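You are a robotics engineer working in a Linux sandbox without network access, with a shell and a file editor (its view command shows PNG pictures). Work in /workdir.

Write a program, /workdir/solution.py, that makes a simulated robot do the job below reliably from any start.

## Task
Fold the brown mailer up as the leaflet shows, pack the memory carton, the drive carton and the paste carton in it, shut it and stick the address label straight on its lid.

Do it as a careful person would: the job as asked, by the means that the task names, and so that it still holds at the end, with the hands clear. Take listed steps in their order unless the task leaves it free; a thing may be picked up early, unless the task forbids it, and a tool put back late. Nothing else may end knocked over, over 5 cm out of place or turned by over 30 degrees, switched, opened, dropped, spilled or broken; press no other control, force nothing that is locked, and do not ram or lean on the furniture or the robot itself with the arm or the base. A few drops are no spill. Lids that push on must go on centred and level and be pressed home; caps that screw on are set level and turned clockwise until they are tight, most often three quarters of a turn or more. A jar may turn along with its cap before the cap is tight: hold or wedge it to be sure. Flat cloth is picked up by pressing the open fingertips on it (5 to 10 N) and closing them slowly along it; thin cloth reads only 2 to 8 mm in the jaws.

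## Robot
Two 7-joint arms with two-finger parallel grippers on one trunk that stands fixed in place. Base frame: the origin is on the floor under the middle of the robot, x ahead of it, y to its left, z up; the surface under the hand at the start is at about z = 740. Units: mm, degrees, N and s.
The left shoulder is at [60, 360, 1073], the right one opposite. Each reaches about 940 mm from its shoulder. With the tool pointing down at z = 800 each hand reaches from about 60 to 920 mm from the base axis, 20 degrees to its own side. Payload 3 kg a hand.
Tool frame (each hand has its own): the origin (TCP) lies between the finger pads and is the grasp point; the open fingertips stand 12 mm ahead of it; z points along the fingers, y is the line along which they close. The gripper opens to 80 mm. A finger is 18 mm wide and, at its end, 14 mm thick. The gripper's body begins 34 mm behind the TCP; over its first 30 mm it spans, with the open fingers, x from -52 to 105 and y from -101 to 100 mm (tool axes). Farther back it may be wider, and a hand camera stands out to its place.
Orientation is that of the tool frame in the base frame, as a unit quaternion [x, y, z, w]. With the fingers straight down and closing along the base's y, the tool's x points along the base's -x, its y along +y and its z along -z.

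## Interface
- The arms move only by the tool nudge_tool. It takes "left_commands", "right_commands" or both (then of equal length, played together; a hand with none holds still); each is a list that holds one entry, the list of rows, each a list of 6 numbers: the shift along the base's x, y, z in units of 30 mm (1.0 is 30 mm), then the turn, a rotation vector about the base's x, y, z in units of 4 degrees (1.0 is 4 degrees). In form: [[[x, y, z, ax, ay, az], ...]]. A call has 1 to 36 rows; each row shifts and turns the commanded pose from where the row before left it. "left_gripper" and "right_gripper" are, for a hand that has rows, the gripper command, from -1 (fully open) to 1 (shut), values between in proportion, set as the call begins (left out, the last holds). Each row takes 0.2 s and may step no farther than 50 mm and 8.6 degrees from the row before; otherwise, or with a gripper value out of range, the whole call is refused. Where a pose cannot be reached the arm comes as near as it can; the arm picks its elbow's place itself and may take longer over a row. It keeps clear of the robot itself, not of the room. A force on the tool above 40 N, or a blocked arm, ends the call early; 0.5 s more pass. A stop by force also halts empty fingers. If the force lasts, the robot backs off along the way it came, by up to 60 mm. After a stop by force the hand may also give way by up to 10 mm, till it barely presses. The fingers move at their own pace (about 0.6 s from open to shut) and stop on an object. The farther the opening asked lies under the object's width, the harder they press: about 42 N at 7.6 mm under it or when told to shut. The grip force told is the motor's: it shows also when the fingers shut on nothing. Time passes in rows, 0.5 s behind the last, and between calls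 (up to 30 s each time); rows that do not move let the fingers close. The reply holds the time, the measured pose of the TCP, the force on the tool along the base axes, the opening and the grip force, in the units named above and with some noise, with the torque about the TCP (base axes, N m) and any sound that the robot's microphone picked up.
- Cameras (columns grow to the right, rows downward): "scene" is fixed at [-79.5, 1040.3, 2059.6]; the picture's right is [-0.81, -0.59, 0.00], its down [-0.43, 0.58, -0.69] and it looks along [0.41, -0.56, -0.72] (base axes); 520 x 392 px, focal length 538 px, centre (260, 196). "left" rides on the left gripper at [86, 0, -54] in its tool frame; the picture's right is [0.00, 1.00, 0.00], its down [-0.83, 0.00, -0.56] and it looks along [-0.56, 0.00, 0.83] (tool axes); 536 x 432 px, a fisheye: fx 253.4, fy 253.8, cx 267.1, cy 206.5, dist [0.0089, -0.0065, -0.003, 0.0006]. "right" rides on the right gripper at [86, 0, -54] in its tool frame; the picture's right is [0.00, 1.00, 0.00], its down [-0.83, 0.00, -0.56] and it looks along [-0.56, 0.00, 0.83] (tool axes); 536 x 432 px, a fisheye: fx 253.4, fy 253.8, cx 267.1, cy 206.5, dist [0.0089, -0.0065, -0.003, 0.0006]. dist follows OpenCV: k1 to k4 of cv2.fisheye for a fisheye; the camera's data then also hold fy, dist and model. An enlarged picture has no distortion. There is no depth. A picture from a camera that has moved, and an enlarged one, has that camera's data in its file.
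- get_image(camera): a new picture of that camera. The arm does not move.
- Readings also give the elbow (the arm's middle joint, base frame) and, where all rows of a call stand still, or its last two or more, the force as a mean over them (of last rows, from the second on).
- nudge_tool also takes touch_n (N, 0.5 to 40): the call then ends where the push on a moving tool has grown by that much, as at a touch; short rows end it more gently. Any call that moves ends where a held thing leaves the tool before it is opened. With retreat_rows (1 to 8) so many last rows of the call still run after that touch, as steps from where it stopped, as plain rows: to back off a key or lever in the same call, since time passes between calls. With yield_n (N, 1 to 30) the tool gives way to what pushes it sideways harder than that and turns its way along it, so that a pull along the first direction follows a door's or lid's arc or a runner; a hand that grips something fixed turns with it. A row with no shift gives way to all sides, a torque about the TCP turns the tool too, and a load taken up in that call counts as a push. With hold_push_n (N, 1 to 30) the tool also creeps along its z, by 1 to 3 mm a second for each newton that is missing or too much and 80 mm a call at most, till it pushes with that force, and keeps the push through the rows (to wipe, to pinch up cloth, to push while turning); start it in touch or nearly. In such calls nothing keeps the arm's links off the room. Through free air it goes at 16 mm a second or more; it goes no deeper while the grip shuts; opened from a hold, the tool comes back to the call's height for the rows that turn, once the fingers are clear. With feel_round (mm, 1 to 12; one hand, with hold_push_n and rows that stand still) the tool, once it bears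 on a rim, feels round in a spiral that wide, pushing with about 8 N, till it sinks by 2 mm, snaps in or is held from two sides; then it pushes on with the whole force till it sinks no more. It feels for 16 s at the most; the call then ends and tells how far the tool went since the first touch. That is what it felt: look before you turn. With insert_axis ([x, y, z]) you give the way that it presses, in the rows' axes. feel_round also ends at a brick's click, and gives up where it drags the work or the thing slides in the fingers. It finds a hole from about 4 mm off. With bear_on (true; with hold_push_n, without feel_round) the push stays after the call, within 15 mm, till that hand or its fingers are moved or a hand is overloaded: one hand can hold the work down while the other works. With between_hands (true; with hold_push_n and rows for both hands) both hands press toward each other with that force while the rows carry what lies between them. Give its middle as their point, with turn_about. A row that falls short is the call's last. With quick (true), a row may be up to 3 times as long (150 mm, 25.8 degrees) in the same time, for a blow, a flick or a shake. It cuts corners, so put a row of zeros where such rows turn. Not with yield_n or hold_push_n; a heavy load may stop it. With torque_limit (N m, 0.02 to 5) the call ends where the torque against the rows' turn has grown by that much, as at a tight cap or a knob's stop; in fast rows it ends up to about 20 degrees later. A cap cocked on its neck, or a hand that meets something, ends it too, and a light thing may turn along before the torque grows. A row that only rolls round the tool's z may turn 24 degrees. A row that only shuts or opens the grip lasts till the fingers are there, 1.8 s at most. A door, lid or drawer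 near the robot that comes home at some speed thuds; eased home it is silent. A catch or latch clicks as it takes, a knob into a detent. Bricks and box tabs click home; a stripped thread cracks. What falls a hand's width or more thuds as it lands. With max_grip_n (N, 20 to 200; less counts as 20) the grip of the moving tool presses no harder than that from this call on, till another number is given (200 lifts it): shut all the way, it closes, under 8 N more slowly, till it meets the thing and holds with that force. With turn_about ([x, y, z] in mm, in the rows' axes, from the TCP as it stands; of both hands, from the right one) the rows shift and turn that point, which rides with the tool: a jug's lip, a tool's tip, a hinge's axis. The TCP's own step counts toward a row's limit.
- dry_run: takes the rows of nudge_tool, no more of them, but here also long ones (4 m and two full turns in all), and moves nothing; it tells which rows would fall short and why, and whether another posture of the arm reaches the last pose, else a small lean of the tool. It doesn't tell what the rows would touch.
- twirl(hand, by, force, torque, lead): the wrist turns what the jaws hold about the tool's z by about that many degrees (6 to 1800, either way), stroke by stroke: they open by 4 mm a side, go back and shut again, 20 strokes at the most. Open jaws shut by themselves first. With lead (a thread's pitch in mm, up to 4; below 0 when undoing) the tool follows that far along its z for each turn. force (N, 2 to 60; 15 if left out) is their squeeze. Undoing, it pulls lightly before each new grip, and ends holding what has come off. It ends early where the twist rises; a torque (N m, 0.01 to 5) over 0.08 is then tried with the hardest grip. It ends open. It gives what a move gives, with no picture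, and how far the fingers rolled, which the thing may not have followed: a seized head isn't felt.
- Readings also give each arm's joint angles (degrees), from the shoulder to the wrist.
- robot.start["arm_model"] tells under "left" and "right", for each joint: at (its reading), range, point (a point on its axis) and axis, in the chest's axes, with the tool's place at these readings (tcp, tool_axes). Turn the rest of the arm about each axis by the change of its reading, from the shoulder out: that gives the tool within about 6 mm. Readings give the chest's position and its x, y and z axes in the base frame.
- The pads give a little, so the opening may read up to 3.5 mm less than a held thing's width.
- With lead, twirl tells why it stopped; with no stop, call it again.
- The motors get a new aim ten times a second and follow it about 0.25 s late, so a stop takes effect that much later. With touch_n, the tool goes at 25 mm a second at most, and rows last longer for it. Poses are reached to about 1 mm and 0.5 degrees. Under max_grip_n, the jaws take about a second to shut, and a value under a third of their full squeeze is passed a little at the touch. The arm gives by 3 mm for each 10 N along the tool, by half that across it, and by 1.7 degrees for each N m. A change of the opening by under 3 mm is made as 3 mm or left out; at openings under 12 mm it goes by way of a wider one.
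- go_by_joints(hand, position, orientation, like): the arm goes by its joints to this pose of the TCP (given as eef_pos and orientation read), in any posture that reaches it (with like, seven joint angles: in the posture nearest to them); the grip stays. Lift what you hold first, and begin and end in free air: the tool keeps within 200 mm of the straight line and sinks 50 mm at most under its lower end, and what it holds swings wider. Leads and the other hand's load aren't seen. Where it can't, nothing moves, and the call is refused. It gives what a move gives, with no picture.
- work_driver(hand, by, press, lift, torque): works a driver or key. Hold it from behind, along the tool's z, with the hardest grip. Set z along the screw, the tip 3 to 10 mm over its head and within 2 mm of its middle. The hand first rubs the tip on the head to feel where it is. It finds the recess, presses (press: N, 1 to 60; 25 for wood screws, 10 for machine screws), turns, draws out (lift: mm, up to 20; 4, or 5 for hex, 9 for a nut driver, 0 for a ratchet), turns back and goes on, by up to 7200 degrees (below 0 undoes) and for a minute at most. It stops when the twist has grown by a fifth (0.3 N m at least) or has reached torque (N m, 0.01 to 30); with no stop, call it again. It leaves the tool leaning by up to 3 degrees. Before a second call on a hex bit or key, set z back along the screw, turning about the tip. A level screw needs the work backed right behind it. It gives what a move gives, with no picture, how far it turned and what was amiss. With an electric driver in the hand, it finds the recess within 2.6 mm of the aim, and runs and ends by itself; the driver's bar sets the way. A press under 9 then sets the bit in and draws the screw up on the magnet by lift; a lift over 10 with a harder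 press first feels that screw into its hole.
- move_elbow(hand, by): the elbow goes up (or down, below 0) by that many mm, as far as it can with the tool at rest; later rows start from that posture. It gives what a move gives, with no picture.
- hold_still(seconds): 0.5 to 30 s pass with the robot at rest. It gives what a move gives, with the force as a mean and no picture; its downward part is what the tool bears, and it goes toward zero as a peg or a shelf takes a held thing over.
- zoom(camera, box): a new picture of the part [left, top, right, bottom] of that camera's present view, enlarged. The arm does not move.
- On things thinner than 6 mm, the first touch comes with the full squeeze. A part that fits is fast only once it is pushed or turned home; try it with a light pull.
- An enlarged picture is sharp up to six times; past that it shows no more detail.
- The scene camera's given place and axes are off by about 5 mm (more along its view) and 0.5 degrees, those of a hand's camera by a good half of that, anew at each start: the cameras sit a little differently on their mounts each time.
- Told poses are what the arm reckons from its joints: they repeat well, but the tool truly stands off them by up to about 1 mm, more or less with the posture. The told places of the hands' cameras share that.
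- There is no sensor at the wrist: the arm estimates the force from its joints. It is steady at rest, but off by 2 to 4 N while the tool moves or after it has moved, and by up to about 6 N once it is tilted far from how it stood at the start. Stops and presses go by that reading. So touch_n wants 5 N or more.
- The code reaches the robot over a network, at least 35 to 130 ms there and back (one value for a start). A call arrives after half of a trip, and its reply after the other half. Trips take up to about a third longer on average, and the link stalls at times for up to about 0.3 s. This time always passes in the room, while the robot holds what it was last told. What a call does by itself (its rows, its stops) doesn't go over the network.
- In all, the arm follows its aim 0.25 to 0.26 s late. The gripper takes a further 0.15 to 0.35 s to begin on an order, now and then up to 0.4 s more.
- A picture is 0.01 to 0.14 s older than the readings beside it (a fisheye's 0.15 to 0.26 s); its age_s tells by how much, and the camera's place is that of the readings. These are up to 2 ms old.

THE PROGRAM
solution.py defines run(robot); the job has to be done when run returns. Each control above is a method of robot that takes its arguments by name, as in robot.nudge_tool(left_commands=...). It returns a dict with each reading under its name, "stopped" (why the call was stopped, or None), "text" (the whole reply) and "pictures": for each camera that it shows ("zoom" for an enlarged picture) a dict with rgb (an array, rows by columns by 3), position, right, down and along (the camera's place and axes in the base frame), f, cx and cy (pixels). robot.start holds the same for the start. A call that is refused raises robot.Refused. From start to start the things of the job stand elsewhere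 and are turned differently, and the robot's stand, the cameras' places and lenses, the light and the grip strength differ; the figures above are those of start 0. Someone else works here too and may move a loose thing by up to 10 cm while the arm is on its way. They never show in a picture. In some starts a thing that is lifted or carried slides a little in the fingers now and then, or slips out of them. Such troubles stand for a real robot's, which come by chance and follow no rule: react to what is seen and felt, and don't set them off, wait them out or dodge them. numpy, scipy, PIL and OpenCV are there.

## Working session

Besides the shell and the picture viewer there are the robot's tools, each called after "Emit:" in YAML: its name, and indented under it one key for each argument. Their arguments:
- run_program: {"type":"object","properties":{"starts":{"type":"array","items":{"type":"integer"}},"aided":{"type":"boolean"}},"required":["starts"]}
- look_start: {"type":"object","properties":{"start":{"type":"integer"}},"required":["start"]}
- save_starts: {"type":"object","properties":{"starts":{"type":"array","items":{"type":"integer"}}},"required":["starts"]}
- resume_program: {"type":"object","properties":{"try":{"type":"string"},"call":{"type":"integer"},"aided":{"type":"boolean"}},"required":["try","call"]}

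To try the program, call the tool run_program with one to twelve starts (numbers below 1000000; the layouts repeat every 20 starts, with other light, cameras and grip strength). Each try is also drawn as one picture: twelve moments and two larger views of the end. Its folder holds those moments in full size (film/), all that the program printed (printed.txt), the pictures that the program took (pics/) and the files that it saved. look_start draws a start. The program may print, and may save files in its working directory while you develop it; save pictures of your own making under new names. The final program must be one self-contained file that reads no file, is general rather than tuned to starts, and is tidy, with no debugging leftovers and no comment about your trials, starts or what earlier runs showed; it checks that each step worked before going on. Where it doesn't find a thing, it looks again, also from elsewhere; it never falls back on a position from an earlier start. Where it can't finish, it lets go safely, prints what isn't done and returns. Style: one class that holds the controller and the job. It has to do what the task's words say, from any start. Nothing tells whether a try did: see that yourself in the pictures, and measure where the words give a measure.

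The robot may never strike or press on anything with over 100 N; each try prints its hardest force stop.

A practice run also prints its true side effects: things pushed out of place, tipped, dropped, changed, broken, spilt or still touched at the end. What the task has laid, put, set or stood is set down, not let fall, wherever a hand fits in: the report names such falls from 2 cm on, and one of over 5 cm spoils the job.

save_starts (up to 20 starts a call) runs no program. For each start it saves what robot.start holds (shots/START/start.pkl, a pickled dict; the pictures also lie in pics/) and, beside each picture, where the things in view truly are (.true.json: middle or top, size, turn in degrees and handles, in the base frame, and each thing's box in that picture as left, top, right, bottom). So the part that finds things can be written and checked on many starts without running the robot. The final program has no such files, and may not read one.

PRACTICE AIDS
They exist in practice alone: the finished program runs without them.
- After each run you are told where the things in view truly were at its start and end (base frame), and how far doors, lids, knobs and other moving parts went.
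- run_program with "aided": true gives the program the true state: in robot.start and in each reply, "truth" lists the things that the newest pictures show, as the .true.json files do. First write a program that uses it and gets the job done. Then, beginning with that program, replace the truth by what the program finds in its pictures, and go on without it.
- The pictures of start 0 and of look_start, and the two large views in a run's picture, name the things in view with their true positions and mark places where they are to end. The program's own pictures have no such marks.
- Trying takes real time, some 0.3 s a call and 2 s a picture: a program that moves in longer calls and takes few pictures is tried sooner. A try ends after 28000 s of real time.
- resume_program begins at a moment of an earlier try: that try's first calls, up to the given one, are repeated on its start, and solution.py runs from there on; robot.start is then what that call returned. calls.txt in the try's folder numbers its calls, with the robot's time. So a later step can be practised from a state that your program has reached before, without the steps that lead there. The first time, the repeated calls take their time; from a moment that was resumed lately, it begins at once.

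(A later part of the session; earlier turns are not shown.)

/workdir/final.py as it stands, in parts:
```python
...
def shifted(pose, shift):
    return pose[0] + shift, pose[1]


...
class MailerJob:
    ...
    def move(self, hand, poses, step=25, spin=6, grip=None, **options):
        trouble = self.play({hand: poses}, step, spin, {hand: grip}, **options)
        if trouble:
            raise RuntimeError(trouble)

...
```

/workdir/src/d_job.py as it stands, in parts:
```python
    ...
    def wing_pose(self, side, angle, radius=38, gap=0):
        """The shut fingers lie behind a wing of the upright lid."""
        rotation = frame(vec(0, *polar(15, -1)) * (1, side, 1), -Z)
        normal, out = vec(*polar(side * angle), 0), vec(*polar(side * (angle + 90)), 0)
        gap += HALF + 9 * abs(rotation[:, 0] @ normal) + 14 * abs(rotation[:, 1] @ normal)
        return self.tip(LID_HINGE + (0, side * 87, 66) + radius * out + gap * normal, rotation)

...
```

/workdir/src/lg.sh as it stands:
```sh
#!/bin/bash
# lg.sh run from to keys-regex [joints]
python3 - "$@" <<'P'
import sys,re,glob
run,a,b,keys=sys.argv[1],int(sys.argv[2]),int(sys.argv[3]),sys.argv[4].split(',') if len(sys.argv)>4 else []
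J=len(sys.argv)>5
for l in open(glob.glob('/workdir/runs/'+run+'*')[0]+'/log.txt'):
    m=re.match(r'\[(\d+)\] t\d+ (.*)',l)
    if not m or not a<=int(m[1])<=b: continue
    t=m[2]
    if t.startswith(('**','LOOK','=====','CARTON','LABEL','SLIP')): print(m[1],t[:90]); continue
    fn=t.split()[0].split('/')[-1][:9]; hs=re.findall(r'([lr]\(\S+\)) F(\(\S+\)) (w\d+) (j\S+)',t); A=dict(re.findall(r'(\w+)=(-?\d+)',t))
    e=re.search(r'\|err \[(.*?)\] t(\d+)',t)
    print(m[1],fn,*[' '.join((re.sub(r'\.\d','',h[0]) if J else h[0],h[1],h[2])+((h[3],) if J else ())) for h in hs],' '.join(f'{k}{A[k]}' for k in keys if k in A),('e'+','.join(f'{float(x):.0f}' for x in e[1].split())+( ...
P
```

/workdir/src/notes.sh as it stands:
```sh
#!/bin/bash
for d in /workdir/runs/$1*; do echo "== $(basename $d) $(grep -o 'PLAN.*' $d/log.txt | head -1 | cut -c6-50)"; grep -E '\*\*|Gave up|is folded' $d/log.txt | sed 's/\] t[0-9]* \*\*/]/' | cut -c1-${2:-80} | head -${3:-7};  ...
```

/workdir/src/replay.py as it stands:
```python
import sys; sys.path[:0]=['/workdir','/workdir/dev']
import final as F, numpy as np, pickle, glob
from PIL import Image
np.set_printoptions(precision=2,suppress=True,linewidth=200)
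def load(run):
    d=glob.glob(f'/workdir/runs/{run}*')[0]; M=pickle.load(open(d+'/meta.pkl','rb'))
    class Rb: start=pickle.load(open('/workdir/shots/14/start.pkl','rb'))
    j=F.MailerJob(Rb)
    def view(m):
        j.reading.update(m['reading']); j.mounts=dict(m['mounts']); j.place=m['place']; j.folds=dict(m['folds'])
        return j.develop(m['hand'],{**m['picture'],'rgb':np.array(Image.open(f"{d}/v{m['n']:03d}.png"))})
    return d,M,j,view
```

```bash
cd /workdir && sed -n 451,900p src/d_job.py
```

```text
    def carton_pose(self, name, place):
        """The grip on the upper half of a carton; far from the shoulder the hand leans."""
        outward = place[:2] - SHOULDER[RIGHT]
        lean = np.interp(np.linalg.norm(outward), (REACH, REACH + 80), (0, 20))
        rotation = turn(vec(*polar(bearing(outward) - 90), 0), lean) @ self.carton_grip(place[2])
        return vec(*place[:2], TABLE + CARTONS[name][0][2] - 8) - TIP * rotation[:, 2], rotation

    @staticmethod
    def roomy(pose, up=0):
        """So far above a pose, and farther out if the right wrist would come too near its shoulder there."""
        outward = (pose[0] - WRIST * pose[1][:, 2])[:2] - SHOULDER[RIGHT]
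        return shifted(pose, vec(*unit(outward) * max(NEAR - np.linalg.norm(outward), 0), up))

    def lane(self, height, rotation):
        """The way from beside the box to its front, past the upright lid."""
        return [self.roomy(self.tcp((-25, v, height), rotation)) for v in (-262, -175)]

    def round_lid(self, pose, height, grip=None):
        """Hops to a pose on the right of the mailer, by way of the lane that is clear of the upright lid."""
        start, end = self.local(self.aim[RIGHT][0]), self.local(pose[0])
        if self.folds['back'] > 25 and min(start[0], end[0]) < 160 and max(start[0], end[0]) > 0:
            for (u, v, _), rotation in ((start, self.aim[RIGHT][1]), (end, pose[1])):
                if v > -265:
                    self.hop(RIGHT, self.roomy((self.placed(vec(u, -265, height + TIP), self.place), rotation)), height, grip)
        self.hop(RIGHT, pose, height, grip)

    def pick(self, name):
        width = CARTONS[name][0][1]

        def find(views, guess, span):
            return self.find_carton(views, name, guess, span)

        for _ in range(4):
            before = self.cartons[name]
            self.round_lid(self.roomy(self.carton_pose(name, before), 70), 78, width + 22)
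            self.cartons[name] = self.seek(RIGHT, find, before)
            if np.linalg.norm(self.roomy(self.carton_pose(name, self.cartons[name]), 70)[0] - self.aim[RIGHT][0]) < 15:
                break
        pose = self.carton_pose(name, self.cartons[name])
        self.move(RIGHT, self.winding(RIGHT, shifted(pose, 22 * Z)), grip=width + 22)
        self.move(RIGHT, [pose], 8, touch_n=20)
        self.grip(RIGHT, 0, 3, max_grip_n=20)
        if abs(self.opening(RIGHT) - width + 1) > 3.5:
            raise RuntimeError(f'the {name} carton is not in the jaws')
        self.carried = name

    def set_down(self, pose):
        self.move(RIGHT, [shifted(pose, 12 * Z)], 20)
        self.play({RIGHT: [pose]}, 5, touch_n=8)
        opening = CARTONS[self.carried][0][1] + 5
        self.carried = None
        self.grip(RIGHT, opening, max_grip_n=200)
        self.move(RIGHT, [shifted(self.aim[RIGHT], 20 * Z), self.roomy(self.aim[RIGHT], 70)], 30)

    def park(self, name, place):
        """Puts a carton where it is out of the way."""
        self.pick(name)
        (position, rotation), before = self.aim[RIGHT], self.cartons[name]
        camera = bearing(rotation[:, 0])
        change = wrap(2 * (camera + place[2] - before[2] + 110)) / 2 - 110 - camera
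        pose = self.placed(position - vec(*before[:2], TABLE), (*place[:2], change)), turn(Z, change) @ rotation
        self.hop(RIGHT, shifted(pose, 30 * Z), 36)
        self.set_down(pose)
        self.cartons[name] = self.seek(RIGHT, lambda views, guess, span: self.find_carton(views, name, guess, span), place)
        if np.linalg.norm(self.cartons[name][:2] - place[:2]) > 15:
            raise RuntimeError(f'the {name} carton is not where it was put')

    def in_box(self, name):
        """Looks down into the box for the carton's colour, and takes the hand back to the lane."""
        self.move(RIGHT, [self.tcp((-25, CARTONS[name][1], 125), downward(180, 5))], 30)
        view = self.picture(RIGHT)
        self.move(RIGHT, self.lane(125, downward(180, 5))[::-1], 48)
        spots = np.stack(np.meshgrid(np.arange(-50, 51, 4.0), np.arange(-86, 87, 4.0), [19.0]), -1).reshape(-1, 3)
        pixels = self.project(view, self.placed(spots, self.place))
        return 16 * (self.sample(view[name], pixels) * self.sample(view['seen'], pixels, 0) > 0.5).sum() > 400

    def pack(self, name):
        _, v, roll = CARTONS[name]
        rotation = turn(X, roll) @ downward(180, 5)
        if self.holder:
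            self.release()
        if self.postures[LEFT] != FROM_SIDE:
            self.rest(LEFT, FROM_SIDE)
        self.move(LEFT, [self.tcp((40, 260, 230), downward(90, 45))], 40, 8)
        self.rest(RIGHT)
        if self.packing == name:
            lane = self.lane(125, downward(180, 5))
            self.round_lid(lane[0], 113)
            self.move(RIGHT, lane, 48)
            if self.in_box(name):
                return
        self.pick(name)
        self.packing = name
        self.round_lid(self.lane(50, rotation)[0], 36)
        self.move(RIGHT, self.lane(112, rotation)[:1], 35)
        self.look(LEFT, RIGHT)
        self.move(RIGHT, [*self.lane(112, rotation), self.tcp((-25, v, 112), rotation)], 35)
        if self.look(RIGHT) > 12:
            raise RuntimeError('the mailer has moved')
        self.move(RIGHT, [self.tcp((-4, v, 112), rotation), self.tip((-1, v, 85), rotation), self.tip((-1, v, 55), rotation)], 20)
        self.set_down(self.tip((3.5, v, 27.5), rotation))
        if not self.in_box(name):
            raise RuntimeError(f'the {name} carton is not in the box')

    # ---- Shutting ----

    def carry_box(self):
        """Slides the packed box by its right wall."""
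        goal = self.box_place()
        if self.distance(self.place, goal) > 25:
            self.hover(RIGHT, lambda: shifted(self.straddle_pose(-1, 36, 112.6, 110, 0), self.along(-20 * X)), 110, 36)
            self.move(RIGHT, [self.straddle_pose(-1, 36, 112.6, z, 0) for z in (90, 50)], 20)
            self.clamp(RIGHT, 'side wall', 14)
            self.hold(RIGHT, 'wall')
            self.slide(self.route(goal, (0, 0)))
            self.release()

    def fold_wing(self, side):
        """One hand holds the upright lid by the top of its tuck flap, near the wing that the other one folds."""
        hand, other, name = HAND[side], HAND[-side], f'{HAND[side]} wing'

        def top(height, u=0):
            return self.tcp(LID_HINGE + (u, side * 35, height), downward(-side * 90))

        self.rest(other, HIGH_ELBOW)
        self.rest(hand, FROM_SIDE)
        self.hover(other, lambda: top(225, -55), 280, 60)
        self.move(other, [top(220), top(160)], 20)
        self.clamp(other, 'tuck flap')
        self.hold(other, 'tuck')
        self.move(hand, [shifted(self.wing_pose(side, 0, 130, 20), 70 * Z), shifted(self.wing_pose(side, 0, 60, 20), 45 * Z)], 45, 8.5, 0)
        self.move(hand, [self.wing_pose(side, 0, gap=20)] + [self.wing_pose(side, angle) for angle in range(0, 91, 15)], 20)
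        self.move(hand, [self.wing_pose(side, angle) for angle in range(104, 161, 14)], 12)
        self.wait(2)
        self.move(hand, [self.wing_pose(side, angle) for angle in (140, 120, 100, 85)] + [self.wing_pose(side, 85, gap=50)])
        self.folds[name] = 88
        self.move(hand, [self.wing_pose(side, 85, gap=90)], 40)
        self.release()
        self.look(LEFT, RIGHT, folds=[name])
        if self.folds[name] < 65:
            raise RuntimeError(f'the {name} is not folded')

    def side_view(self):
        """From where the left camera sees how the lid and its tuck flap stand."""
        return self.tcp((20, 230, 170), downward(90, 60))

    def pin_box(self):
        """The left fingertips come in from the side and hold the box down by the top of its wall."""
        self.rest(LEFT, FROM_SIDE)
        self.hover(LEFT, self.side_view, 150, 80, ['lid', 'tuck'] if self.folds['tuck'] else [])
        self.move(LEFT, [self.pin_pose(-36, 130, 55, 88)], 35, grip=0)
        self.pin(LEFT, -36, 90, 55, 68.3)

    def crease_tuck(self):
        """Stands the lid upright by its tuck flap, and bends the flap so far that it stays half way over."""
        lid, tuck = self.folds['lid'], self.folds['tuck']
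        self.move(RIGHT, [self.tuck_grip(tuck, 70, lid)], 30, grip=40)
        self.move(RIGHT, [self.tuck_grip(tuck, 0, lid)], 20)
        self.clamp(RIGHT, 'tuck flap')
        if lid > 12:
            self.move(RIGHT, [self.tuck_grip(tuck, 0, angle) for angle in np.linspace(lid, -lid / 2, 12)], 12)
            self.wait(3)
        self.move(RIGHT, [self.tuck_grip(tuck)], 8)
        self.push(RIGHT, -Z, 12, [self.tuck_grip(angle) for angle in (*[tuck] * 4, *range(round(tuck), 86, 5), *[86] * 12)])
        self.clamp(RIGHT, 'tuck flap')
        self.move(RIGHT, [self.tuck_grip(angle) for angle in (78, 70, 62, 54)])
        self.folds.update(lid=4, tuck=52)
        self.grip(RIGHT, 30)
        self.move(RIGHT, [self.tuck_grip(54, 110)], 30)

    def tuck_in(self):
        """Takes lid and tuck flap between the open fingers and swings them down, the flap drawn in past the front wall."""
        self.rest(RIGHT, CAMERA_UP)
        self.pin_box()
        self.crease_tuck()
        self.rest(RIGHT, HIGH_ELBOW)
        self.hop(RIGHT, self.fork_pose(4, 64, 0, 15), 270, 64)
        self.move(RIGHT, [self.fork_pose(4, 64, 10, 8), self.fork_pose(4, 64, 30, 3), self.fork_pose(4, 64, 62, -2)], 5)
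        self.release(20)
        self.move(LEFT, [self.side_view()], 40, grip=80)
        self.folds.update(lid=6, tuck=105)
        self.look(LEFT, folds=['lid', 'tuck'])
        if self.folds['tuck'] < 84:
            raise RuntimeError('the tuck flap is not bent far enough')
        self.move(RIGHT, [self.fork_pose(4, 64)], 4)
        self.move(RIGHT, [self.fork_pose(angle, 64) for angle in np.linspace(4, 40, 6)], 10, 4)
        self.move(RIGHT, [self.fork_pose(42, 54)] * 3, grip=54)
        self.move(RIGHT, [self.fork_pose(angle, 54) for angle in np.linspace(42, 64, 5)], 8, 4)
        self.move(RIGHT, [self.fork_pose(angle, 60) for angle in (65, 67, 69, 71)], grip=60)
        self.move(RIGHT, [self.fork_pose(72, 70), self.fork_pose(73, 80), self.fork_pose(74, 80)], grip=80)
        self.move(RIGHT, [self.fork_pose(angle, 80) for angle in (80, 85, 88)], 4)
        self.move(RIGHT, [shifted(self.aim[RIGHT], 40 * Z), shifted(self.aim[RIGHT], 150 * Z)])
        self.folds.update(lid=80, tuck=98)
        self.away(LEFT)
        self.look(LEFT, folds=['lid'])
        if self.folds['lid'] < 62:
            raise RuntimeError('the tuck flap is not in the box')

    def shut_lid(self):
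        if self.folds['lid'] < 62:
            self.tuck_in()
        self.hop(RIGHT, self.tcp((-32, 0, 130), downward(-90)), 110, 0)
        self.move(RIGHT, [self.tcp((-32, 0, 88), downward(-90))], 8)
        self.press_down(RIGHT, 18, 15)
        self.move(RIGHT, [shifted(self.pose(RIGHT), 80 * Z)])
        self.folds.update(lid=91, tuck=88)
        if not self.lid_is_shut():
            raise RuntimeError('the lid is not shut')

    def lid_is_shut(self):
        for hand in SIDE:
            self.away(hand)
        self.look(LEFT, RIGHT, folds=['lid'])
        return self.folds['lid'] > 86

    # ---- Label ----

    @staticmethod
    def slanted(heading, tip, pitch):
        """The jaws open up and down and point along the heading, down by the pitch."""
        rotation = turn(Z, heading) @ frame(rising(-pitch), Y)
        return tip - TIP * rotation[:, 2], rotation

    def take_label(self):
        def find(views, guess, span):
            return self.find_label(views, guess, (span, span, 60 if span < 200 else 175))

        def pose(forward, up):
            return self.slanted(self.label[2], self.placed(vec(forward - 42.5, 0, LABEL_HEIGHT + up), self.label), 40)

        self.rest(LEFT, HIGH_ELBOW)
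        for _ in range(4):
            before = self.label
            self.hop(LEFT, (self.placed(vec(0, 0, LABEL_HEIGHT + 110), before), downward(before[2] + 180)), 170, 80)
            self.label = self.seek(LEFT, find, before)
            if self.distance(before, self.label) < 15:
                break
        path = [pose(*point) for point in ((-30, 130), (-28, 70), (-25, 12), (17.5, 12), (34, 70), (20, 140))]
        (start, rotation), end = path[-1], self.label_pose(LABEL_PITCH, LABEL_PITCH, 110)
        onward = [(start + share * (end[0] - start), turn(Z, share * wrap(self.place[2] - self.label[2])) @ rotation)
                  for share in (0.2, 0.4, 0.6, 0.8)]
        self.swing(LEFT, path[0], self.posture_for(LEFT, [*path, *onward, end, self.label_pose(0, 0)]))
        self.move(LEFT, [pose(-25, 12)], grip=50)
        self.move(LEFT, [pose(17.5, 12)], 10)
        self.grip(LEFT, 0, 5)
        self.move(LEFT, [pose(20, 25), pose(28, 50), pose(34, 70)], 6)
        self.move(LEFT, path[-1:])
        self.carried = 'label'

    def label_pose(self, end, middle, up=0, slip=(0, 0, 0)):
        """The left hand's pose when the label's free third and its middle third slope by so much.

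        The slip tells how the label sits in the jaws: shifted to the camera's side, farther out, and turned.
        """
        u, z = vec(42.5, 70.4 + up) + polar(180 - end, 28.3) + polar(180 - middle, 28.3) + polar(180 - LABEL_PITCH, 21.5)
        position, rotation = self.slanted(self.place[2], self.placed(vec(u, LABEL_V, z), self.place), LABEL_PITCH)
        turned = rotation @ turn(Y, -slip[2])
        return position + TIP * rotation[:, 2] - turned @ (slip[0], 0, slip[1] + TIP), turned

    def label_slip(self):
        """Measures with the right camera how the label sits in the left jaws."""
        position, rotation = self.pose(LEFT)
        face = self.outline([(x, 0, z) for z, x in oblong(-7, 78, -30, 30)], 3)

        def shape(values, view):
            hanging = face @ (turn(Y, values[2]) @ turn(X, values[3])).T + (values[0], 0, values[1] + TIP)
            return [hanging @ rotation.T + position]

        view = self.picture(RIGHT)
        view['seen'] = view['round']
        values, agree, _ = max((self.fit([view], 'light', shape, (0, 0, skew, 0), (6, 6, 10, 6)) for skew in (0, -12, 12)), key=lambda fit: fit[1])
        if agree < 0.4:
            self.carried = None
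            raise RuntimeError('the label is not in the jaws')
        return values[:3]

    def dab_pose(self, u, up, lean):
        rotation = downward(-20 if lean else 0, lean)
        return self.tip(vec(u, LABEL_V, 70.2 + up) - (9 if lean else 0) * rotation[:, 0], rotation)

    def stick_label(self):
        """Lays the label's free end on the lid, holds it there while the jaws let go, and presses it all down."""
        if not self.carried:
            self.take_label()
        self.rest(RIGHT, HIGH_ELBOW)
        self.move(LEFT, [self.label_pose(LABEL_PITCH, LABEL_PITCH, 110)], 30)
        self.move(RIGHT, [self.tcp((100, -260, 220), downward(-45, 20))], 45, 8.5, 80)
        self.look(RIGHT)
        self.move(LEFT, [self.label_pose(LABEL_PITCH + 5, LABEL_PITCH + 3, 25)], 20)
        self.move(RIGHT, [self.tcp((165, -200, 190), downward(-30, 20)), self.tcp((165, -60, 190), downward(-15, 20))], 40, 8.5)
        self.look(RIGHT)
        slip = self.label_slip()
        self.move(LEFT, [self.label_pose(LABEL_PITCH + 5, LABEL_PITCH + 3, up, slip) for up in (15, 0)]
                  + [self.label_pose(LABEL_PITCH * (1 - share), LABEL_PITCH * (1 - share / 1.5), 0, slip) for share in np.linspace(0, 1, 6)], 5)
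        self.move(LEFT, [self.label_pose(0, 8, 0, slip), self.label_pose(0, 0, 0, slip)], 3)
        self.move(RIGHT, [self.dab_pose(70, 45, 50), self.dab_pose(30, 14, 50), self.dab_pose(8, 3, 50)], 15, grip=0)
        self.press_down(RIGHT, 12, 7)
        self.carried = None
        upper = self.aim[LEFT][1][:, 1] * np.sign(self.aim[LEFT][1][2, 1])
        self.move(LEFT, [shifted(self.aim[LEFT], upper * rise) for rise in (3, 7, 7)], grip=14)
        self.shift(LEFT, self.along(-21 * X), 2)
        self.shift(LEFT, self.along(vec(-30, 0, 10)), 6)
        self.shift(LEFT, self.along(vec(0, 200, 60)), 40)
        self.move(RIGHT, [shifted(self.pose(RIGHT), 30 * Z), self.dab_pose(30, 40, 0)], spin=8)
        for u in (30, 1, -28):
            self.move(RIGHT, [self.dab_pose(u, 20, 0), self.dab_pose(u, 2, 0)], 8)
            self.press_down(RIGHT, 10, 6)
            self.aim[RIGHT] = self.pose(RIGHT)
            self.shift(RIGHT, 20 * Z)
        self.shift(RIGHT, 110 * Z)

    def check_label(self):
        face = self.outline([(*p, 70.7) for p in oblong(-42.5, 42.5, -30, 30)], 3)
        if not self.lid_is_shut():
            self.shut_lid()
        values, agree, _ = self.fit([self.picture(hand) for hand in SIDE], 'light', lambda values, view: [self.placed(face, values)],
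                                    (*self.placed(vec(0, LABEL_V, 0), self.place)[:2], self.place[2]), (8, 8, 8))
        if agree < 0.6 or abs(wrap(values[2] - self.place[2])) > 5:
            raise RuntimeError('the label is not seen straight on the lid')

    # ---- The job ----

    def view_from(self, centre, x, y, z, camera, lean=0):
        """Views from both hands, which stand on either side of a point."""
        self.play({hand: self.winding(hand, (vec(centre[0] + x, centre[1] + side * y, z), downward(side * camera, lean)))
                   for side, hand in HAND.items()}, 48, 8.5, dict.fromkeys(SIDE, 80))
        return [self.picture(hand) for hand in SIDE]

    def survey(self):
        """Finds the blank, the cartons, the label and the free part of the table."""
        for x, z in ((480, 1080), (620, 1080), (380, 1050)):
            views = self.view_from((0, 0), x, 200, z, 180, -15)
            place, score = self.find_mailer(views, (500, 50, 0), (260, 330, 175))
            if score > 0.5:
                views += self.view_from(place, 50, 170, 990, 90) + self.view_from(place, 130, 150, 960, 45)
                self.place, agree = self.calibrate(views, place)
                if agree > 0.55:
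                    break
        else:
            raise RuntimeError('the mailer is not found')
        self.label, score = self.find_label(views[0::2], (620, self.place[1] + 300, 0), (280, 300, 60))
        if score < 0.5:
            self.label = self.seek(LEFT, lambda views, guess, span: self.find_label(views, guess, (span, span, 175)), self.label)
        self.rest(LEFT)
        for name in CARTONS:
            place, score = self.find_carton(views[1::2], name, (540, self.place[1] - 230, 0), 330)
            self.cartons[name] = place if score > 0.5 else \
                self.seek(RIGHT, lambda views, guess, span: self.find_carton(views, name, guess, span), place)
        self.map_table(views)

    def let_go(self, keep_lid=False):
        """Puts down a carton, opens the jaws and takes the hands up and aside."""
        if self.carried in CARTONS and self.opening(RIGHT) > 10:
            self.aim[RIGHT] = self.pose(RIGHT)
            self.round_lid(shifted(self.carton_pose(self.carried, self.cartons[self.carried]), 30 * Z), 100)
            self.set_down(self.carton_pose(self.carried, self.cartons[self.carried]))
        if self.carried in CARTONS:
            self.carried = None
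        if not (keep_lid and self.held_by == 'lid' and 1.2 < self.opening(self.holder) < 7):
            self.holder = self.held_by = None
        free = [hand for hand in SIDE if hand != self.holder and not (hand == LEFT and self.carried)]
        for hand in free:
            self.aim[hand] = self.pose(hand)
            self.play({hand: [self.aim[hand]] * 3}, grips={hand: min(self.opening(hand) + 26, 80)}, max_grip_n=200)
            self.play({hand: [shifted(self.pose(hand), -80 * self.aim[hand][1][:, 2])]})
        for hand in free:
            self.rest(hand)
        return free

    def recover(self, folds):
        free = self.let_go(keep_lid=True)
        if self.place is not None:
            for hand in free:
                self.away(hand, 230)
            self.look(*free, folds=folds)

    def attempt(self, what, step, *arguments, folds=(), tries=3):
        """Does a step; when it fails, steps back, looks at the folds that it concerns and tries again."""
        for count in range(1, tries + 1):
            try:
                if count > 1:
                    self.recover(folds)
                return step(*arguments)
            except RuntimeError as error:
                if count == tries:
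                    raise RuntimeError(f'{what}: {error}') from None
                print(f'Trying again to {what}: {error}')

    def make_room(self):
        route, parks, _ = self.plan()
        for name, place in parks.items():
            self.rest(RIGHT)
            self.attempt(f'move the {name} carton aside', self.park, name, place)
        self.work_place = route
        self.rest(RIGHT)

    def steps(self):
        yield 'find the things', self.survey, (), ()
        yield 'make room', self.make_room, (), ()
        yield 'raise the front wall', self.raise_front, (), ['front']
        yield 'slide the blank to where there is room', self.carry_blank, (), ['front']
        for side, name in HAND.items():
            yield f'fold the {name} front ear', self.fold_front_ear, (side,), [f'{name} front ear']
        for side, name in HAND.items():
            yield f'fold the {name} back ear', self.fold_back_ear, (side,), [f'{name} back ear']
        yield 'raise the back wall', self.raise_back, (), ['back', 'right wing']
        for side, name in HAND.items():
            yield f'fold the {name} wall', self.fold_wall, (side,), ()
        for name in CARTONS:
            yield f'pack the {name} carton', self.pack, (name,), ()
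        yield 'slide the box within reach of both arms', self.carry_box, (), ()
        for side, name in HAND.items():
            yield f'fold the {name} wing', self.fold_wing, (side,), [f'{name} wing']
        yield 'shut the lid', self.shut_lid, (), ['lid', 'tuck']
        yield 'stick the label on', self.stick_label, (), ()
        yield 'check the label', self.check_label, (), ()

    def work(self):
        steps = list(self.steps())
        for index, (what, step, arguments, folds) in enumerate(steps):
            try:
                self.attempt(what, step, *arguments, folds=folds)
            except RuntimeError as error:
                print(f'Gave up: {error}. Not done: ' + '; '.join(entry[0] for entry in steps[index:]) + '.')
                try:
                    self.let_go()
                except RuntimeError as error:
                    print(f'The hands could not be cleared: {error}')
                return
        print('The mailer is folded, packed, shut and labelled.')


def run(robot):
    MailerJob(robot).work()
```

```bash
cd /workdir && src/notes.sh 090_start188 140 12; src/lg.sh 090_start188 452 466 e; grep -E '^\[46[0-3]\]' runs/090_start188/log.txt | cut -c1-400; cat src/overlay.py
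```

```text
== 090_start188 [ 344.  -108.9   -0.8] -> [420. -90.   5.] {'
[462] JUMP address label [ 7. 36.  0.]
[462] JUMP label feeder [ 6. 30.  0.]
[502] JUMP brown mailer [ 8.  1. 14.]
[503] JUMP brown mailer [ 72.   7. -32.]
[514] FOLD tuck 118/21
[515] SHORT shut_lid/tuck_in left hand out of reach, approached as far as the arm can: ro
[515] FAIL shut the lid the left arm falls short
[517] SHORT recover/let_go left hand out of reach, approached as far as the arm can: ro
[520] SHORT let_go/rest left hand out of reach, approached as far as the arm can: ro
[538] FOLD tuck 112/22
[541] FOLD tuck 112/22
[544] FOLD tuck 113/22
452 hop r(2.3,33.3,293.7) (-2,1,1) w60  e2,-1,0 
454 LOOK ('right',) [0.81, 0.81] moved 1.8 err [ 1.  -2.3  0.2]
455 fold_wing r(56.7,34.0,228.8) (-0,-0,1) w60  e1,-2,0 
456 grip r(56.7,34.0,228.8) (-0,-0,1) w2  e1,-2,0 
457 fold_wing l(91.9,159.2,183.7) (0,1,-1) w0  e1,-2,0 
458 fold_wing l(19.4,103.8,138.6) (2,5,1) w0  e8,-0,-1 
459 fold_wing l(28.7,68.5,138.4) (-2,4,0) w0  e3,-0,0 
461 fold_wing l(24.0,156.4,139.5) (0,-2,1) w0  e1,-1,0 
462 ** JUMP address label [ 7. 36.  0.]
462 ** JUMP label feeder [ 6. 30.  0.]
462 fold_wing l(26.2,194.0,139.0) (-3,-7,2) w0  e1,-1,0 
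463 grip r(56.3,34.2,229.0) (-1,0,2) w44  e1,-1,0 
464 release r(56.4,33.8,298.6) (-1,1,1) w44  e1,-1,0 
[461] t708 _run_code/logged/fold_wing l(24.0,156.4,139.5) F(0,-2,1) w0 j28,23,-15,136,103,74,-156 e243,289,1334 BW=90 LBE=90 LFE=90 LIW=92 LLW=89 LOW=90 LWT=87 RLW=-6 |err [ 1.  -1.3  0.2] t0 
[462] t708 ** JUMP address label [ 7. 36.  0.]
[462] t708 ** JUMP label feeder [ 6. 30.  0.]
[462] t708 _run_code/logged/fold_wing l(26.2,194.0,139.0) F(-3,-7,2) w0 j26,22,-20,137,100,78,-157 e245,299,1335 LBE=90 LFE=90 LIW=92 LLW=89 LOW=90 LWT=87 RLW=-6 |err [ 1.  -1.3  0.2] t0 
[463] t710 fold_wing/release/grip r(56.3,34.2,229.0) F(-1,0,2) w44 j7,18,29,113,-11,51,-54 e221,-300,1351 LBE=90 LFE=90 LIW=92 LLW=89 LOW=90 LWT=87 RLW=-6 |err [ 1.  -1.3  0.2] t0 


import pickle, sys, time, traceback
from PIL import Image
np.set_printoptions(precision=1, suppress=True, linewidth=200)
TRUE = {'front': 'front wall', 'back': 'back wall', 'lid': 'lid', 'tuck': 'tuck flap'}
for _n in HAND.values():
    TRUE.update({f'{_n} front ear': f'{_n} front ear', f'{_n} back ear': f'{_n} back ear', f'{_n} wing': f'{_n} lid wing',
                 f'{_n} outer': f'{_n} outer wall', f'{_n} top': f'{_n} wall top', f'{_n} inner': f'{_n} inner wall'})
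KEEP = ('mounts', 'place', 'folds', 'holder', 'held_by', 'anchor', 'cartons', 'carried', 'label', 'near_edge', 'right_edge', 'back', 'work_place', 'aim', 'postures', 'packing')


class Done(BaseException):
    pass


class Dev(MailerJob):
    override, first, last, state, keep_pictures = False, None, None, None, True

    def __init__(s, robot):
        robot.start.setdefault('arm_model', ARM)
        s.T, s.now, s.n, s.out, s.meta, s.notes = {}, [], 0, open('log.txt', 'w'), [], []
        super().__init__(robot)
        s.truth(robot.start)
        if s.state:
            s.n, state = s.state
            for k, v in state.items(): setattr(s, k, v)

    def log(s, *a):
        print(f"[{s.n}] t{s.reading['time']:.0f}", *a, file=s.out, flush=True)

    def note(s, *a):
        s.log('**', *a); s.notes.append(f'[{s.n}]' + ' '.join(map(str, a))[:90])

    def truth(s, r):
        t = r.get('truth')
        if t:
            t = t['things'] if isinstance(t, dict) else t
            s.now = [x['name'].replace('brown mailer ', '') for x in t]
            for n, x in zip(s.now, t):
                if n in s.T and (n == 'brown mailer' or 'carton' in n or 'label' in n) and hasattr(s, 'carried'):
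                    d = vec(*x['centre']) - s.T[n]['centre']
                    if np.linalg.norm(d) > 15 and not (s.carried and s.carried in n) and not (s.held_by in ('front', 'wall')) and not ('carton' in n and (s.folds['left wing'] > 60 or s.packing and s.packing in n)):
                        s.note('JUMP', n, d)
            s.T.update(zip(s.now, t))

    def true_place(s):
        m = s.T.get('brown mailer')
        return vec(*m['centre'][:2], wrap(m['yaw'] + 90)) if m and 'brown mailer' in s.now else None

    def angles(s):
        ab = lambda n: ''.join(w[0] for w in n.split()).upper()
        p = s.true_place()
        return ' '.join(f"{ab(n)}={s.T[n]['now']:.0f}" for n in sorted(s.now) if 'now' in s.T[n] and abs(s.T[n]['now']) > 1.6) + \
            ('' if p is None or s.place is None else f" |err {s.place - p} t{s.T['brown mailer']['tilt']}")

    def call(s, control, **a):
        s.n += 1
        where = '/'.join(f.name for f in traceback.extract_stack()[:-1] if f.name not in ('play', 'move', 'call', 'run', 'work', 'attempt', 'shift', '<module>', '<lambda>', '<listcomp>'))
        before = [(s.pose(h)[0], s.force(h)) for h in SIDE]
        r = super().call(control, **a); s.truth(r)
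        hands = [h for h in SIDE if h + '_commands' in a or a.get('hand') == h]
        if hands:
            f = lambda v, n=0: ','.join(f'{x:.{n}f}' for x in v)
            loc = (lambda p: p) if s.place is None else s.local
            extra = ' / '.join(l for l in r['text'].split('\n') if 'heard' in l or 'short by' in l or 'leant' in l)[:200]
            s.log('/'.join(where.split('/')[-3:]), *[f"{h[0]}({f(loc(s.pose(h)[0]), 1)}) F({f(s.force(h) @ turn(Z, 0 if s.place is None else s.place[2]))}) w{s.opening(h):.0f} j{f(s.reading[h + '_joint angles'])} e{f(s.reading[h + '_elbow'])}" for h in hands], s.angles(), extra)
            if 'seat_wall' in where:
                for h in hands:
                    if h + ' inner wall' in s.now and h + ' wall top' in s.now:
                        a, b, c = (s.T[f'{h} {k}']['now'] for k in ('outer wall', 'wall top', 'inner wall'))
                        tip = vec(98, HALF) + polar(a, 68.3) + polar(a + b, 6.8) + polar(a + b + c, 67.4)
                        s.log(f"SEAT {h[0]} w{s.opening(h):.1f} z{s.local(s.pose(h)[0])[2]:.1f} F{s.force(h)[2]:.0f} {a:.1f}/{b:.1f}/{c:.1f} tip {tip[0]:.1f},{tip[1]:.1f} BW{s.T['back wall']['now']:.0f}", '!' * r['text'].count('click'))
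            if r['stopped'] and 'held thing' in r['stopped']: s.log('HELD', r['stopped'][8:40], before, [(s.pose(h)[0], s.force(h)) for h in SIDE])
            if r['stopped'] and 'as was asked' not in r['stopped'] and not ('held thing' in r['stopped'] and not s.carried): s.note('STOP', where.split('/')[-1], r['stopped'][11:75])
            elif 'short by' in extra: s.note('SHORT', '/'.join(where.split('/')[-2:]), extra[:60])
        return r

    def develop(s, hand, picture):
        if s.keep_pictures:
            Image.fromarray(np.asarray(picture['rgb']).astype(np.uint8)).save(f'v{s.n:03d}.png')
            s.meta.append(dict(n=s.n, hand=hand, picture={k: v for k, v in picture.items() if k != 'rgb'}, by=[f.name for f in traceback.extract_stack()[-7:-2]],
                               reading={k: v for k, v in s.reading.items() if k.startswith(('left', 'right'))}, place=s.place, folds=dict(s.folds),
                               mounts=dict(s.mounts), truth=dict(s.T), now=list(s.now)))
        return super().develop(hand, picture)

    def overlap(s, views, place):
        s.iou = super().overlap(views, place); s.ious.append(round(float(s.iou), 2))
        return s.iou

    def look(s, *hands, folds=()):
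        s.ious, before, nominal = [], s.place, dict(s.folds)
        try: moved = super().look(*hands, folds=folds)
        except RuntimeError:
            s.note('UNSEEN', s.ious)
            if not s.override: raise
            moved = 0
        p = s.true_place()
        s.log('LOOK', hands, s.ious, f'moved {moved:.1f}', '' if p is None else f'err {s.place - p}', *[f"{n} {s.folds[n]:.0f}/{s.T.get(TRUE[n], {}).get('now', -99):.0f}" for n in folds])
        if p is not None and s.distance(s.place, p) > 6.5:
            s.note('PLACE', s.place - p)
            if s.override:
                s.place = p; moved = s.distance(before, p)
                if s.holder: s.hold(s.holder, s.held_by)
        for n in folds:
            if TRUE[n] in s.now and abs(s.T[TRUE[n]]['now'] - s.folds[n]) > 12:
                s.note('FOLD', n, f"{s.folds[n]:.0f}/{s.T[TRUE[n]]['now']:.0f}")
                if s.override: s.folds[n] = s.T[TRUE[n]]['now']
            elif TRUE[n] not in s.now and s.override and 'outer' not in n: s.folds[n] = nominal[n]
        return moved

    def find_carton(s, views, name, guess, span):
        p, score = super().find_carton(views, name, guess, span); t = s.T.get(name + ' carton')
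        s.log('CARTON', name, p, f'{score:.2f}', t and (p - vec(*t['centre'][:2], t['yaw']), t['tilt']))
        return p, score

    def find_label(s, views, guess, span):
        p, score = super().find_label(views, guess, span); t = s.T.get('address label')
        s.log('LABEL', p, f'{score:.2f}', t and p - vec(*t['centre'][:2], t['yaw'] + 90))
        return p, score

    def plan(s):
        r = super().plan(); s.log('PLAN', s.place, '->', r[0][-1], r[1], r[2], s.near_edge, s.right_edge)
        return r

    def label_slip(s):
        try: slip = super().label_slip()
        except RuntimeError:
            s.note('NOLABEL')
            if not s.override: raise
            slip = np.zeros(3); s.carried = 'label'
        s.log('SLIP', slip, s.T.get('address label'))
        return slip

    def attempt(s, what, step, *a, **k):
        if s.first:
            if not what.startswith(s.first): return
            s.first = None
        pickle.dump((s.n, {k: getattr(s, k) for k in KEEP if hasattr(s, k)}), open(f'state{s.n:03d}.pkl', 'wb'))
        s.log('=====', what)
        if s.last and what.startswith(s.last): raise Done
        def logged(*a):
            try: return step(*a)
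            except RuntimeError as e: s.note('FAIL', what, e); raise
        return super().attempt(what, logged, *a, **k)


def run(robot):
    job = Dev(robot)
    out, sys.stdout = sys.stdout, job.out
    try: job.work()
    except Done: pass
    except Exception: job.note('CRASH'); traceback.print_exc(file=job.out)
    finally:
        sys.stdout = out; job.log('END', job.angles()); pickle.dump(job.meta, open('meta.pkl', 'wb'))
        print(job.n, 'calls,', len(job.notes), 'notes')

ARM = {'left': {'at': [12.95, 3.97, 7.38, 114.14, -0.55, 61.99, 20.58], 'range': [[-164.0, 164.0], [-99.0, 99.0], [-164.0, 164.0], [6.0, 174.0], [-164.0, 164.0], [-33.0, 179.0], [-209.0, 119.0]], 'point': [[60.0, 360.0, 0.0], [60.0, 360.0, 0.0], [81.3, 355.1, 315.2], [158.5, 326.5, 309.6], [512.3, 194.5, 201.7], [512.3, 194.5, 201.7], [594.6, 163.6, 94.6]], 'axis': [[0.0, 0.0, -1.0], [0.2241, 0.9746, 0.0], [-0.0674, 0.0155, -0.9976], [0.3471, 0.9378, -0.0089], [-0.8261, 0.3102, 0.4705], [0.3513, 0.9363, -0.0004], [0.0011, 0.0, 1.0]], 'slides': [False, False, False, False, False, False, False], 'tcp': [594.5, 163.6, -5.4], 'tool_axes': [[-1.0, -0.0003, 0.0011], [-0.0003, 1.0, 0.0], [-0.0011, 0.0, -1.0]]}, 'right': {'at': [2.83, -3.36, 1.77, 132.37, 0.13, 50.99, 4.47], 'range': [[-164.0, 164.0], [-99.0, 99.0], [-164.0, 164.0], [6.0, 174.0], [-164.0, 164.0], [-33.0, 179.0], [-209.0, 119.0]], 'point': [[60.0, -360.0, 0.0], [60.0, -360.0, 0.0], [41.5, -360.9, 315.5], [123.6, -354.3, 320.3], [472.8, -326.6, 142.7], [472.8, -326.6, 142.7], [560.5, -319.7, 35.7]], 'axis': [[0.0, 0.0, 1.0], [-0.0494, 0.9988, 0.0], [-0.0585, -0.0029, 0.9983], [-0.0801, 0.9968, -0.0018], [0.7746, 0.0611, -0.6294], [-0.0787, 0.9969, -0.0001], [0.0001, -0.0001, -1.0]], 'slides': [False, False, False, False, False, False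, False], 'tcp': [560.6, -319.7, -64.3], 'tool_axes': [[-1.0, -0.0008, -0.0001], [-0.0008, 1.0, -0.0001], [0.0001, -0.0001, -1.0]]}}


def peek(s):
    keep = s.place, dict(s.folds)
    s.folds.update(lid=36, tuck=120); s.look(RIGHT, folds=['lid', 'tuck'])
    s.place, s.folds = keep
Dev.peek = peek
```

```bash
cd /workdir && python - <<'P'
import re
p='src/d_job.py'; s=open(p).read()
old="""        self.move(hand, [self.wing_pose(side, angle) for angle in (140, 120, 100, 85)] + [self.wing_pose(side, 85, gap=50)])
        self.folds[name] = 88
        self.move(hand, [self.wing_pose(side, 85, gap=90)], 40)
"""
new="""        self.move(hand, [self.wing_pose(side, angle) for angle in (140, 120, 100, 85)]
                  + [shifted(self.wing_pose(side, 85, gap=gap), up * Z) for gap, up in ((25, 0), (40, 32), (90, 32))])
        self.folds[name] = 88
"""
assert old in s
open(p,'w').write(s.replace(old,new))
P
src/notes.sh 090_start180 140 14; src/notes.sh 090_start185 140 14; grep -E 'LOOK|=====' runs/090_start180/log.txt | tail -14 | cut -c1-200; grep -E 'LOOK|=====' runs/090_start185/log.txt | tail -12 | cut -c1-200
```

```text
== 090_start180 [460.1 101.7   3.8] -> [470.  20.  -0.] {'mem
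[77] STOP push row 4 (left hand): the force on the tool passed its limit at 40 
[175] STOP push row 3 (right hand): the force on the tool passed its limit at 40
[503] JUMP brown mailer [ 4.  0. 15.]
[504] JUMP brown mailer [12.  2. 13.]
[505] JUMP brown mailer [ 72.   6. -34.]
[517] FOLD tuck 121/9
[518] SHORT shut_lid/tuck_in left hand out of reach, approached as far as the arm can: ro
[518] FAIL shut the lid the left arm falls short
[520] SHORT recover/let_go left hand out of reach, approached as far as the arm can: ro
[523] SHORT let_go/rest left hand out of reach, approached as far as the arm can: ro
[541] FOLD tuck 113/10
[570] JUMP address label [ 8. -1. 17.]
[570] STOP grip row 1 (left hand): the force on the tool passed its limit at 40 
[570] FAIL stick the label on stopped in row 1 (left hand): the force on the tool passed its limit at 40 N (the readings are from after the 
== 090_start185 [457.7   2.   23.2] -> [410. -10.  -0.] {'mem
[323] STOP push row 3 (right hand): the force on the tool passed its limit at 40
[524] JUMP brown mailer [11.  0. 23.]
[525] JUMP brown mailer [ 76.   2. -32.]
[531] JUMP brown mailer [-44. -46.   0.]
[539] FAIL shut the lid the tuck flap is not bent far enough
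[562] FOLD tuck 113/2
[568] JUMP brown mailer [-19.  -4.   0.]
[573] JUMP brown mailer [-15.  -8.   0.]
[592] JUMP address label [ 9.  2. 39.]
[593] JUMP address label [-14.  -4.  70.]
[606] JUMP brown mailer [23. 11.  0.]
[614] JUMP address label [10.  4. 43.]
[615] JUMP address label [ -9.  -4. -43.]
[617] JUMP address label [ 0.  0. 21.]
[471] t717 ===== fold the right wing
[478] t729 LOOK ('left',) [0.82, 0.82] moved 0.7 err [ 0.1 -0.4  0.1]
[492] t749 LOOK ('left', 'right') [0.89, 0.89] moved 1.6 err [ 0.2 -1.  -0.1] right wing 87/88
[492] t749 ===== shut the lid
[517] t797 LOOK ('right',) [0.2, 0.2, 0.82, 0.94] moved 99.8 err [ 0.6 -0.5 -0.7] lid 70/67 tuck 121/9
[532] t824 LOOK ('left', 'right') [0.95, 0.96] moved 2.1 err [ 0.5  0.6 -0.1] lid 41/40 tuck 124/9
[541] t842 LOOK ('right',) [0.9, 0.95] moved 2.4 err [ 0.9 -1.9  0.4] lid 65/63 tuck 113/10
[551] t856 LOOK ('right',) [0.92, 0.94] moved 26.1 err [ 1.7 -1.  -0.1] lid 70/68
[561] t870 LOOK ('left', 'right') [0.96, 0.96] moved 3.2 err [-0.   0.7  0.3] lid 91/55
[561] t870 ===== stick the label on
[584] t909 LOOK ('left', 'right') [0.91, 0.91] moved 0.5 err [0.1 0.2 0.3]
[601] t946 LOOK ('right',) [0.86, 0.86] moved 1.7 err [1.  0.  0.8]
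[610] t960 LOOK ('right',) [0.9, 0.9] moved 14.9 err [0.5 0.  0.3]
[616] t971 LOOK ('right',) [0.86, 0.86] moved 2.9 err [ 1.4 -0.  -0. ]
[553] t892 LOOK ('left', 'right') [0.83, 0.94] moved 2.8 err [0.2 1.4 0.8] lid 39/47 tuck 48/2
[562] t910 LOOK ('right',) [0.9, 0.96] moved 4.1 err [ 0.1  2.3 -0.3] lid 63/62 tuck 113/2
[572] t923 LOOK ('right',) [0.6, 0.6, 0.92, 0.94] moved 40.9 err [0.2 1.6 0.1] lid 68/68
[582] t938 LOOK ('left', 'right') [0.89, 0.94] moved 18.3 err [ 2.1  2.3 -1.3] lid 91/54
[582] t938 ===== stick the label on
[599] t975 LOOK ('right',) [0.85, 0.85] moved 4.9 err [-0.7  2.   0.1]
[603] t980 LOOK ('right',) [0.86, 0.86] moved 13.4 err [-0.2 -1.1 -0.4]
[624] t1017 ===== check the label
[644] t1049 LOOK ('left', 'right') [0.69, 0.69, 0.91, 0.91] moved 35.5 err [0.2 1.5 0.5]
[650] t1054 LOOK ('left', 'right') [0.96, 0.96] moved 1.4 err [1.3 2.1 0.6] lid 91/55
[668] t1075 LOOK ('left', 'right') [0.87, 0.87] moved 1.1 err [0.7 1.5 0.4]
[674] t1080 LOOK ('left', 'right') [0.97, 0.97] moved 0.8 err [0.9 2.2 0.3] lid 92/55
```

```bash
cd /workdir && src/lg.sh 090_start185 572 583 L,TF,BW,e; cat /tmp/ov.py; ls runs/090_start185/v58*; python /tmp/ov.py 090_start185:580 090_start185:582 090_start180:559 090_start180:561
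```

```text
572 LOOK ('right',) [0.6, 0.6, 0.92, 0.94] moved 40.9 err [0.2 1.6 0.1] lid 68/68
573 ** JUMP brown mailer [-15.  -8.   0.]
573 hop l(-31.7,-0.6,128.6) (1,0,-1) w0 L60 BW91 e15,10,-3 
574 shut_lid l(-31.4,-0.7,86.4) (1,-1,1) w0 L86 BW91 e14,9,-3 
575 push l(-31.9,-0.9,83.8) (-0,4,17) w0 L88 BW91 e14,10,-3 
576 shut_lid l(-31.9,-0.7,162.5) (2,-1,-2) w0 L54 BW91 e16,10,-3 
577 hop l(-25.4,255.5,178.1) (0,-2,-0) w0  e16,10,-3 
578 hop r(-25.7,-255.2,180.4) (-1,-1,-1) w80  e16,10,-3 
582 LOOK ('left', 'right') [0.89, 0.94] moved 18.3 err [ 2.1  2.3 -1.3] lid 91/54
582 ===== stick the label on
583 rest l(119.4,330.8,298.4) (-1,-1,0) w0 L54 e2,2,-1 
import sys; sys.path.insert(0,'/workdir/src')
from replay import *
from final import *
ims=[]
for a in sys.argv[1:]:
    r,n=a.split(':'); n=int(n); d,M,j,view=load(r); m=[m for m in M if m['n']==n][0]; v=view(m); t=m['truth']['brown mailer']; tp=vec(*t['centre'][:2],wrap(t['yaw']+90))
    im=np.array(Image.open(f'{d}/v{n:03d}.png').convert('RGB')); mk=np.dstack([v['card']*255*(.4+.6*v['seen'])]*3).astype(np.uint8); mk[...,2]=np.maximum(mk[...,2],90*(1-v['seen']))
    for f in j.mailer_shape(tp,v,j.folds): cv2.polylines(mk,[np.round(j.project(v,f)*8).astype(np.int32)],True,(255,0,0),1,cv2.LINE_AA,3)
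    ims.append(np.hstack([im,mk]))
Image.fromarray(np.vstack(ims)).save('/tmp/o.png')
runs/090_start185/v580.png
runs/090_start185/v582.png
runs/090_start185/v587.png
```

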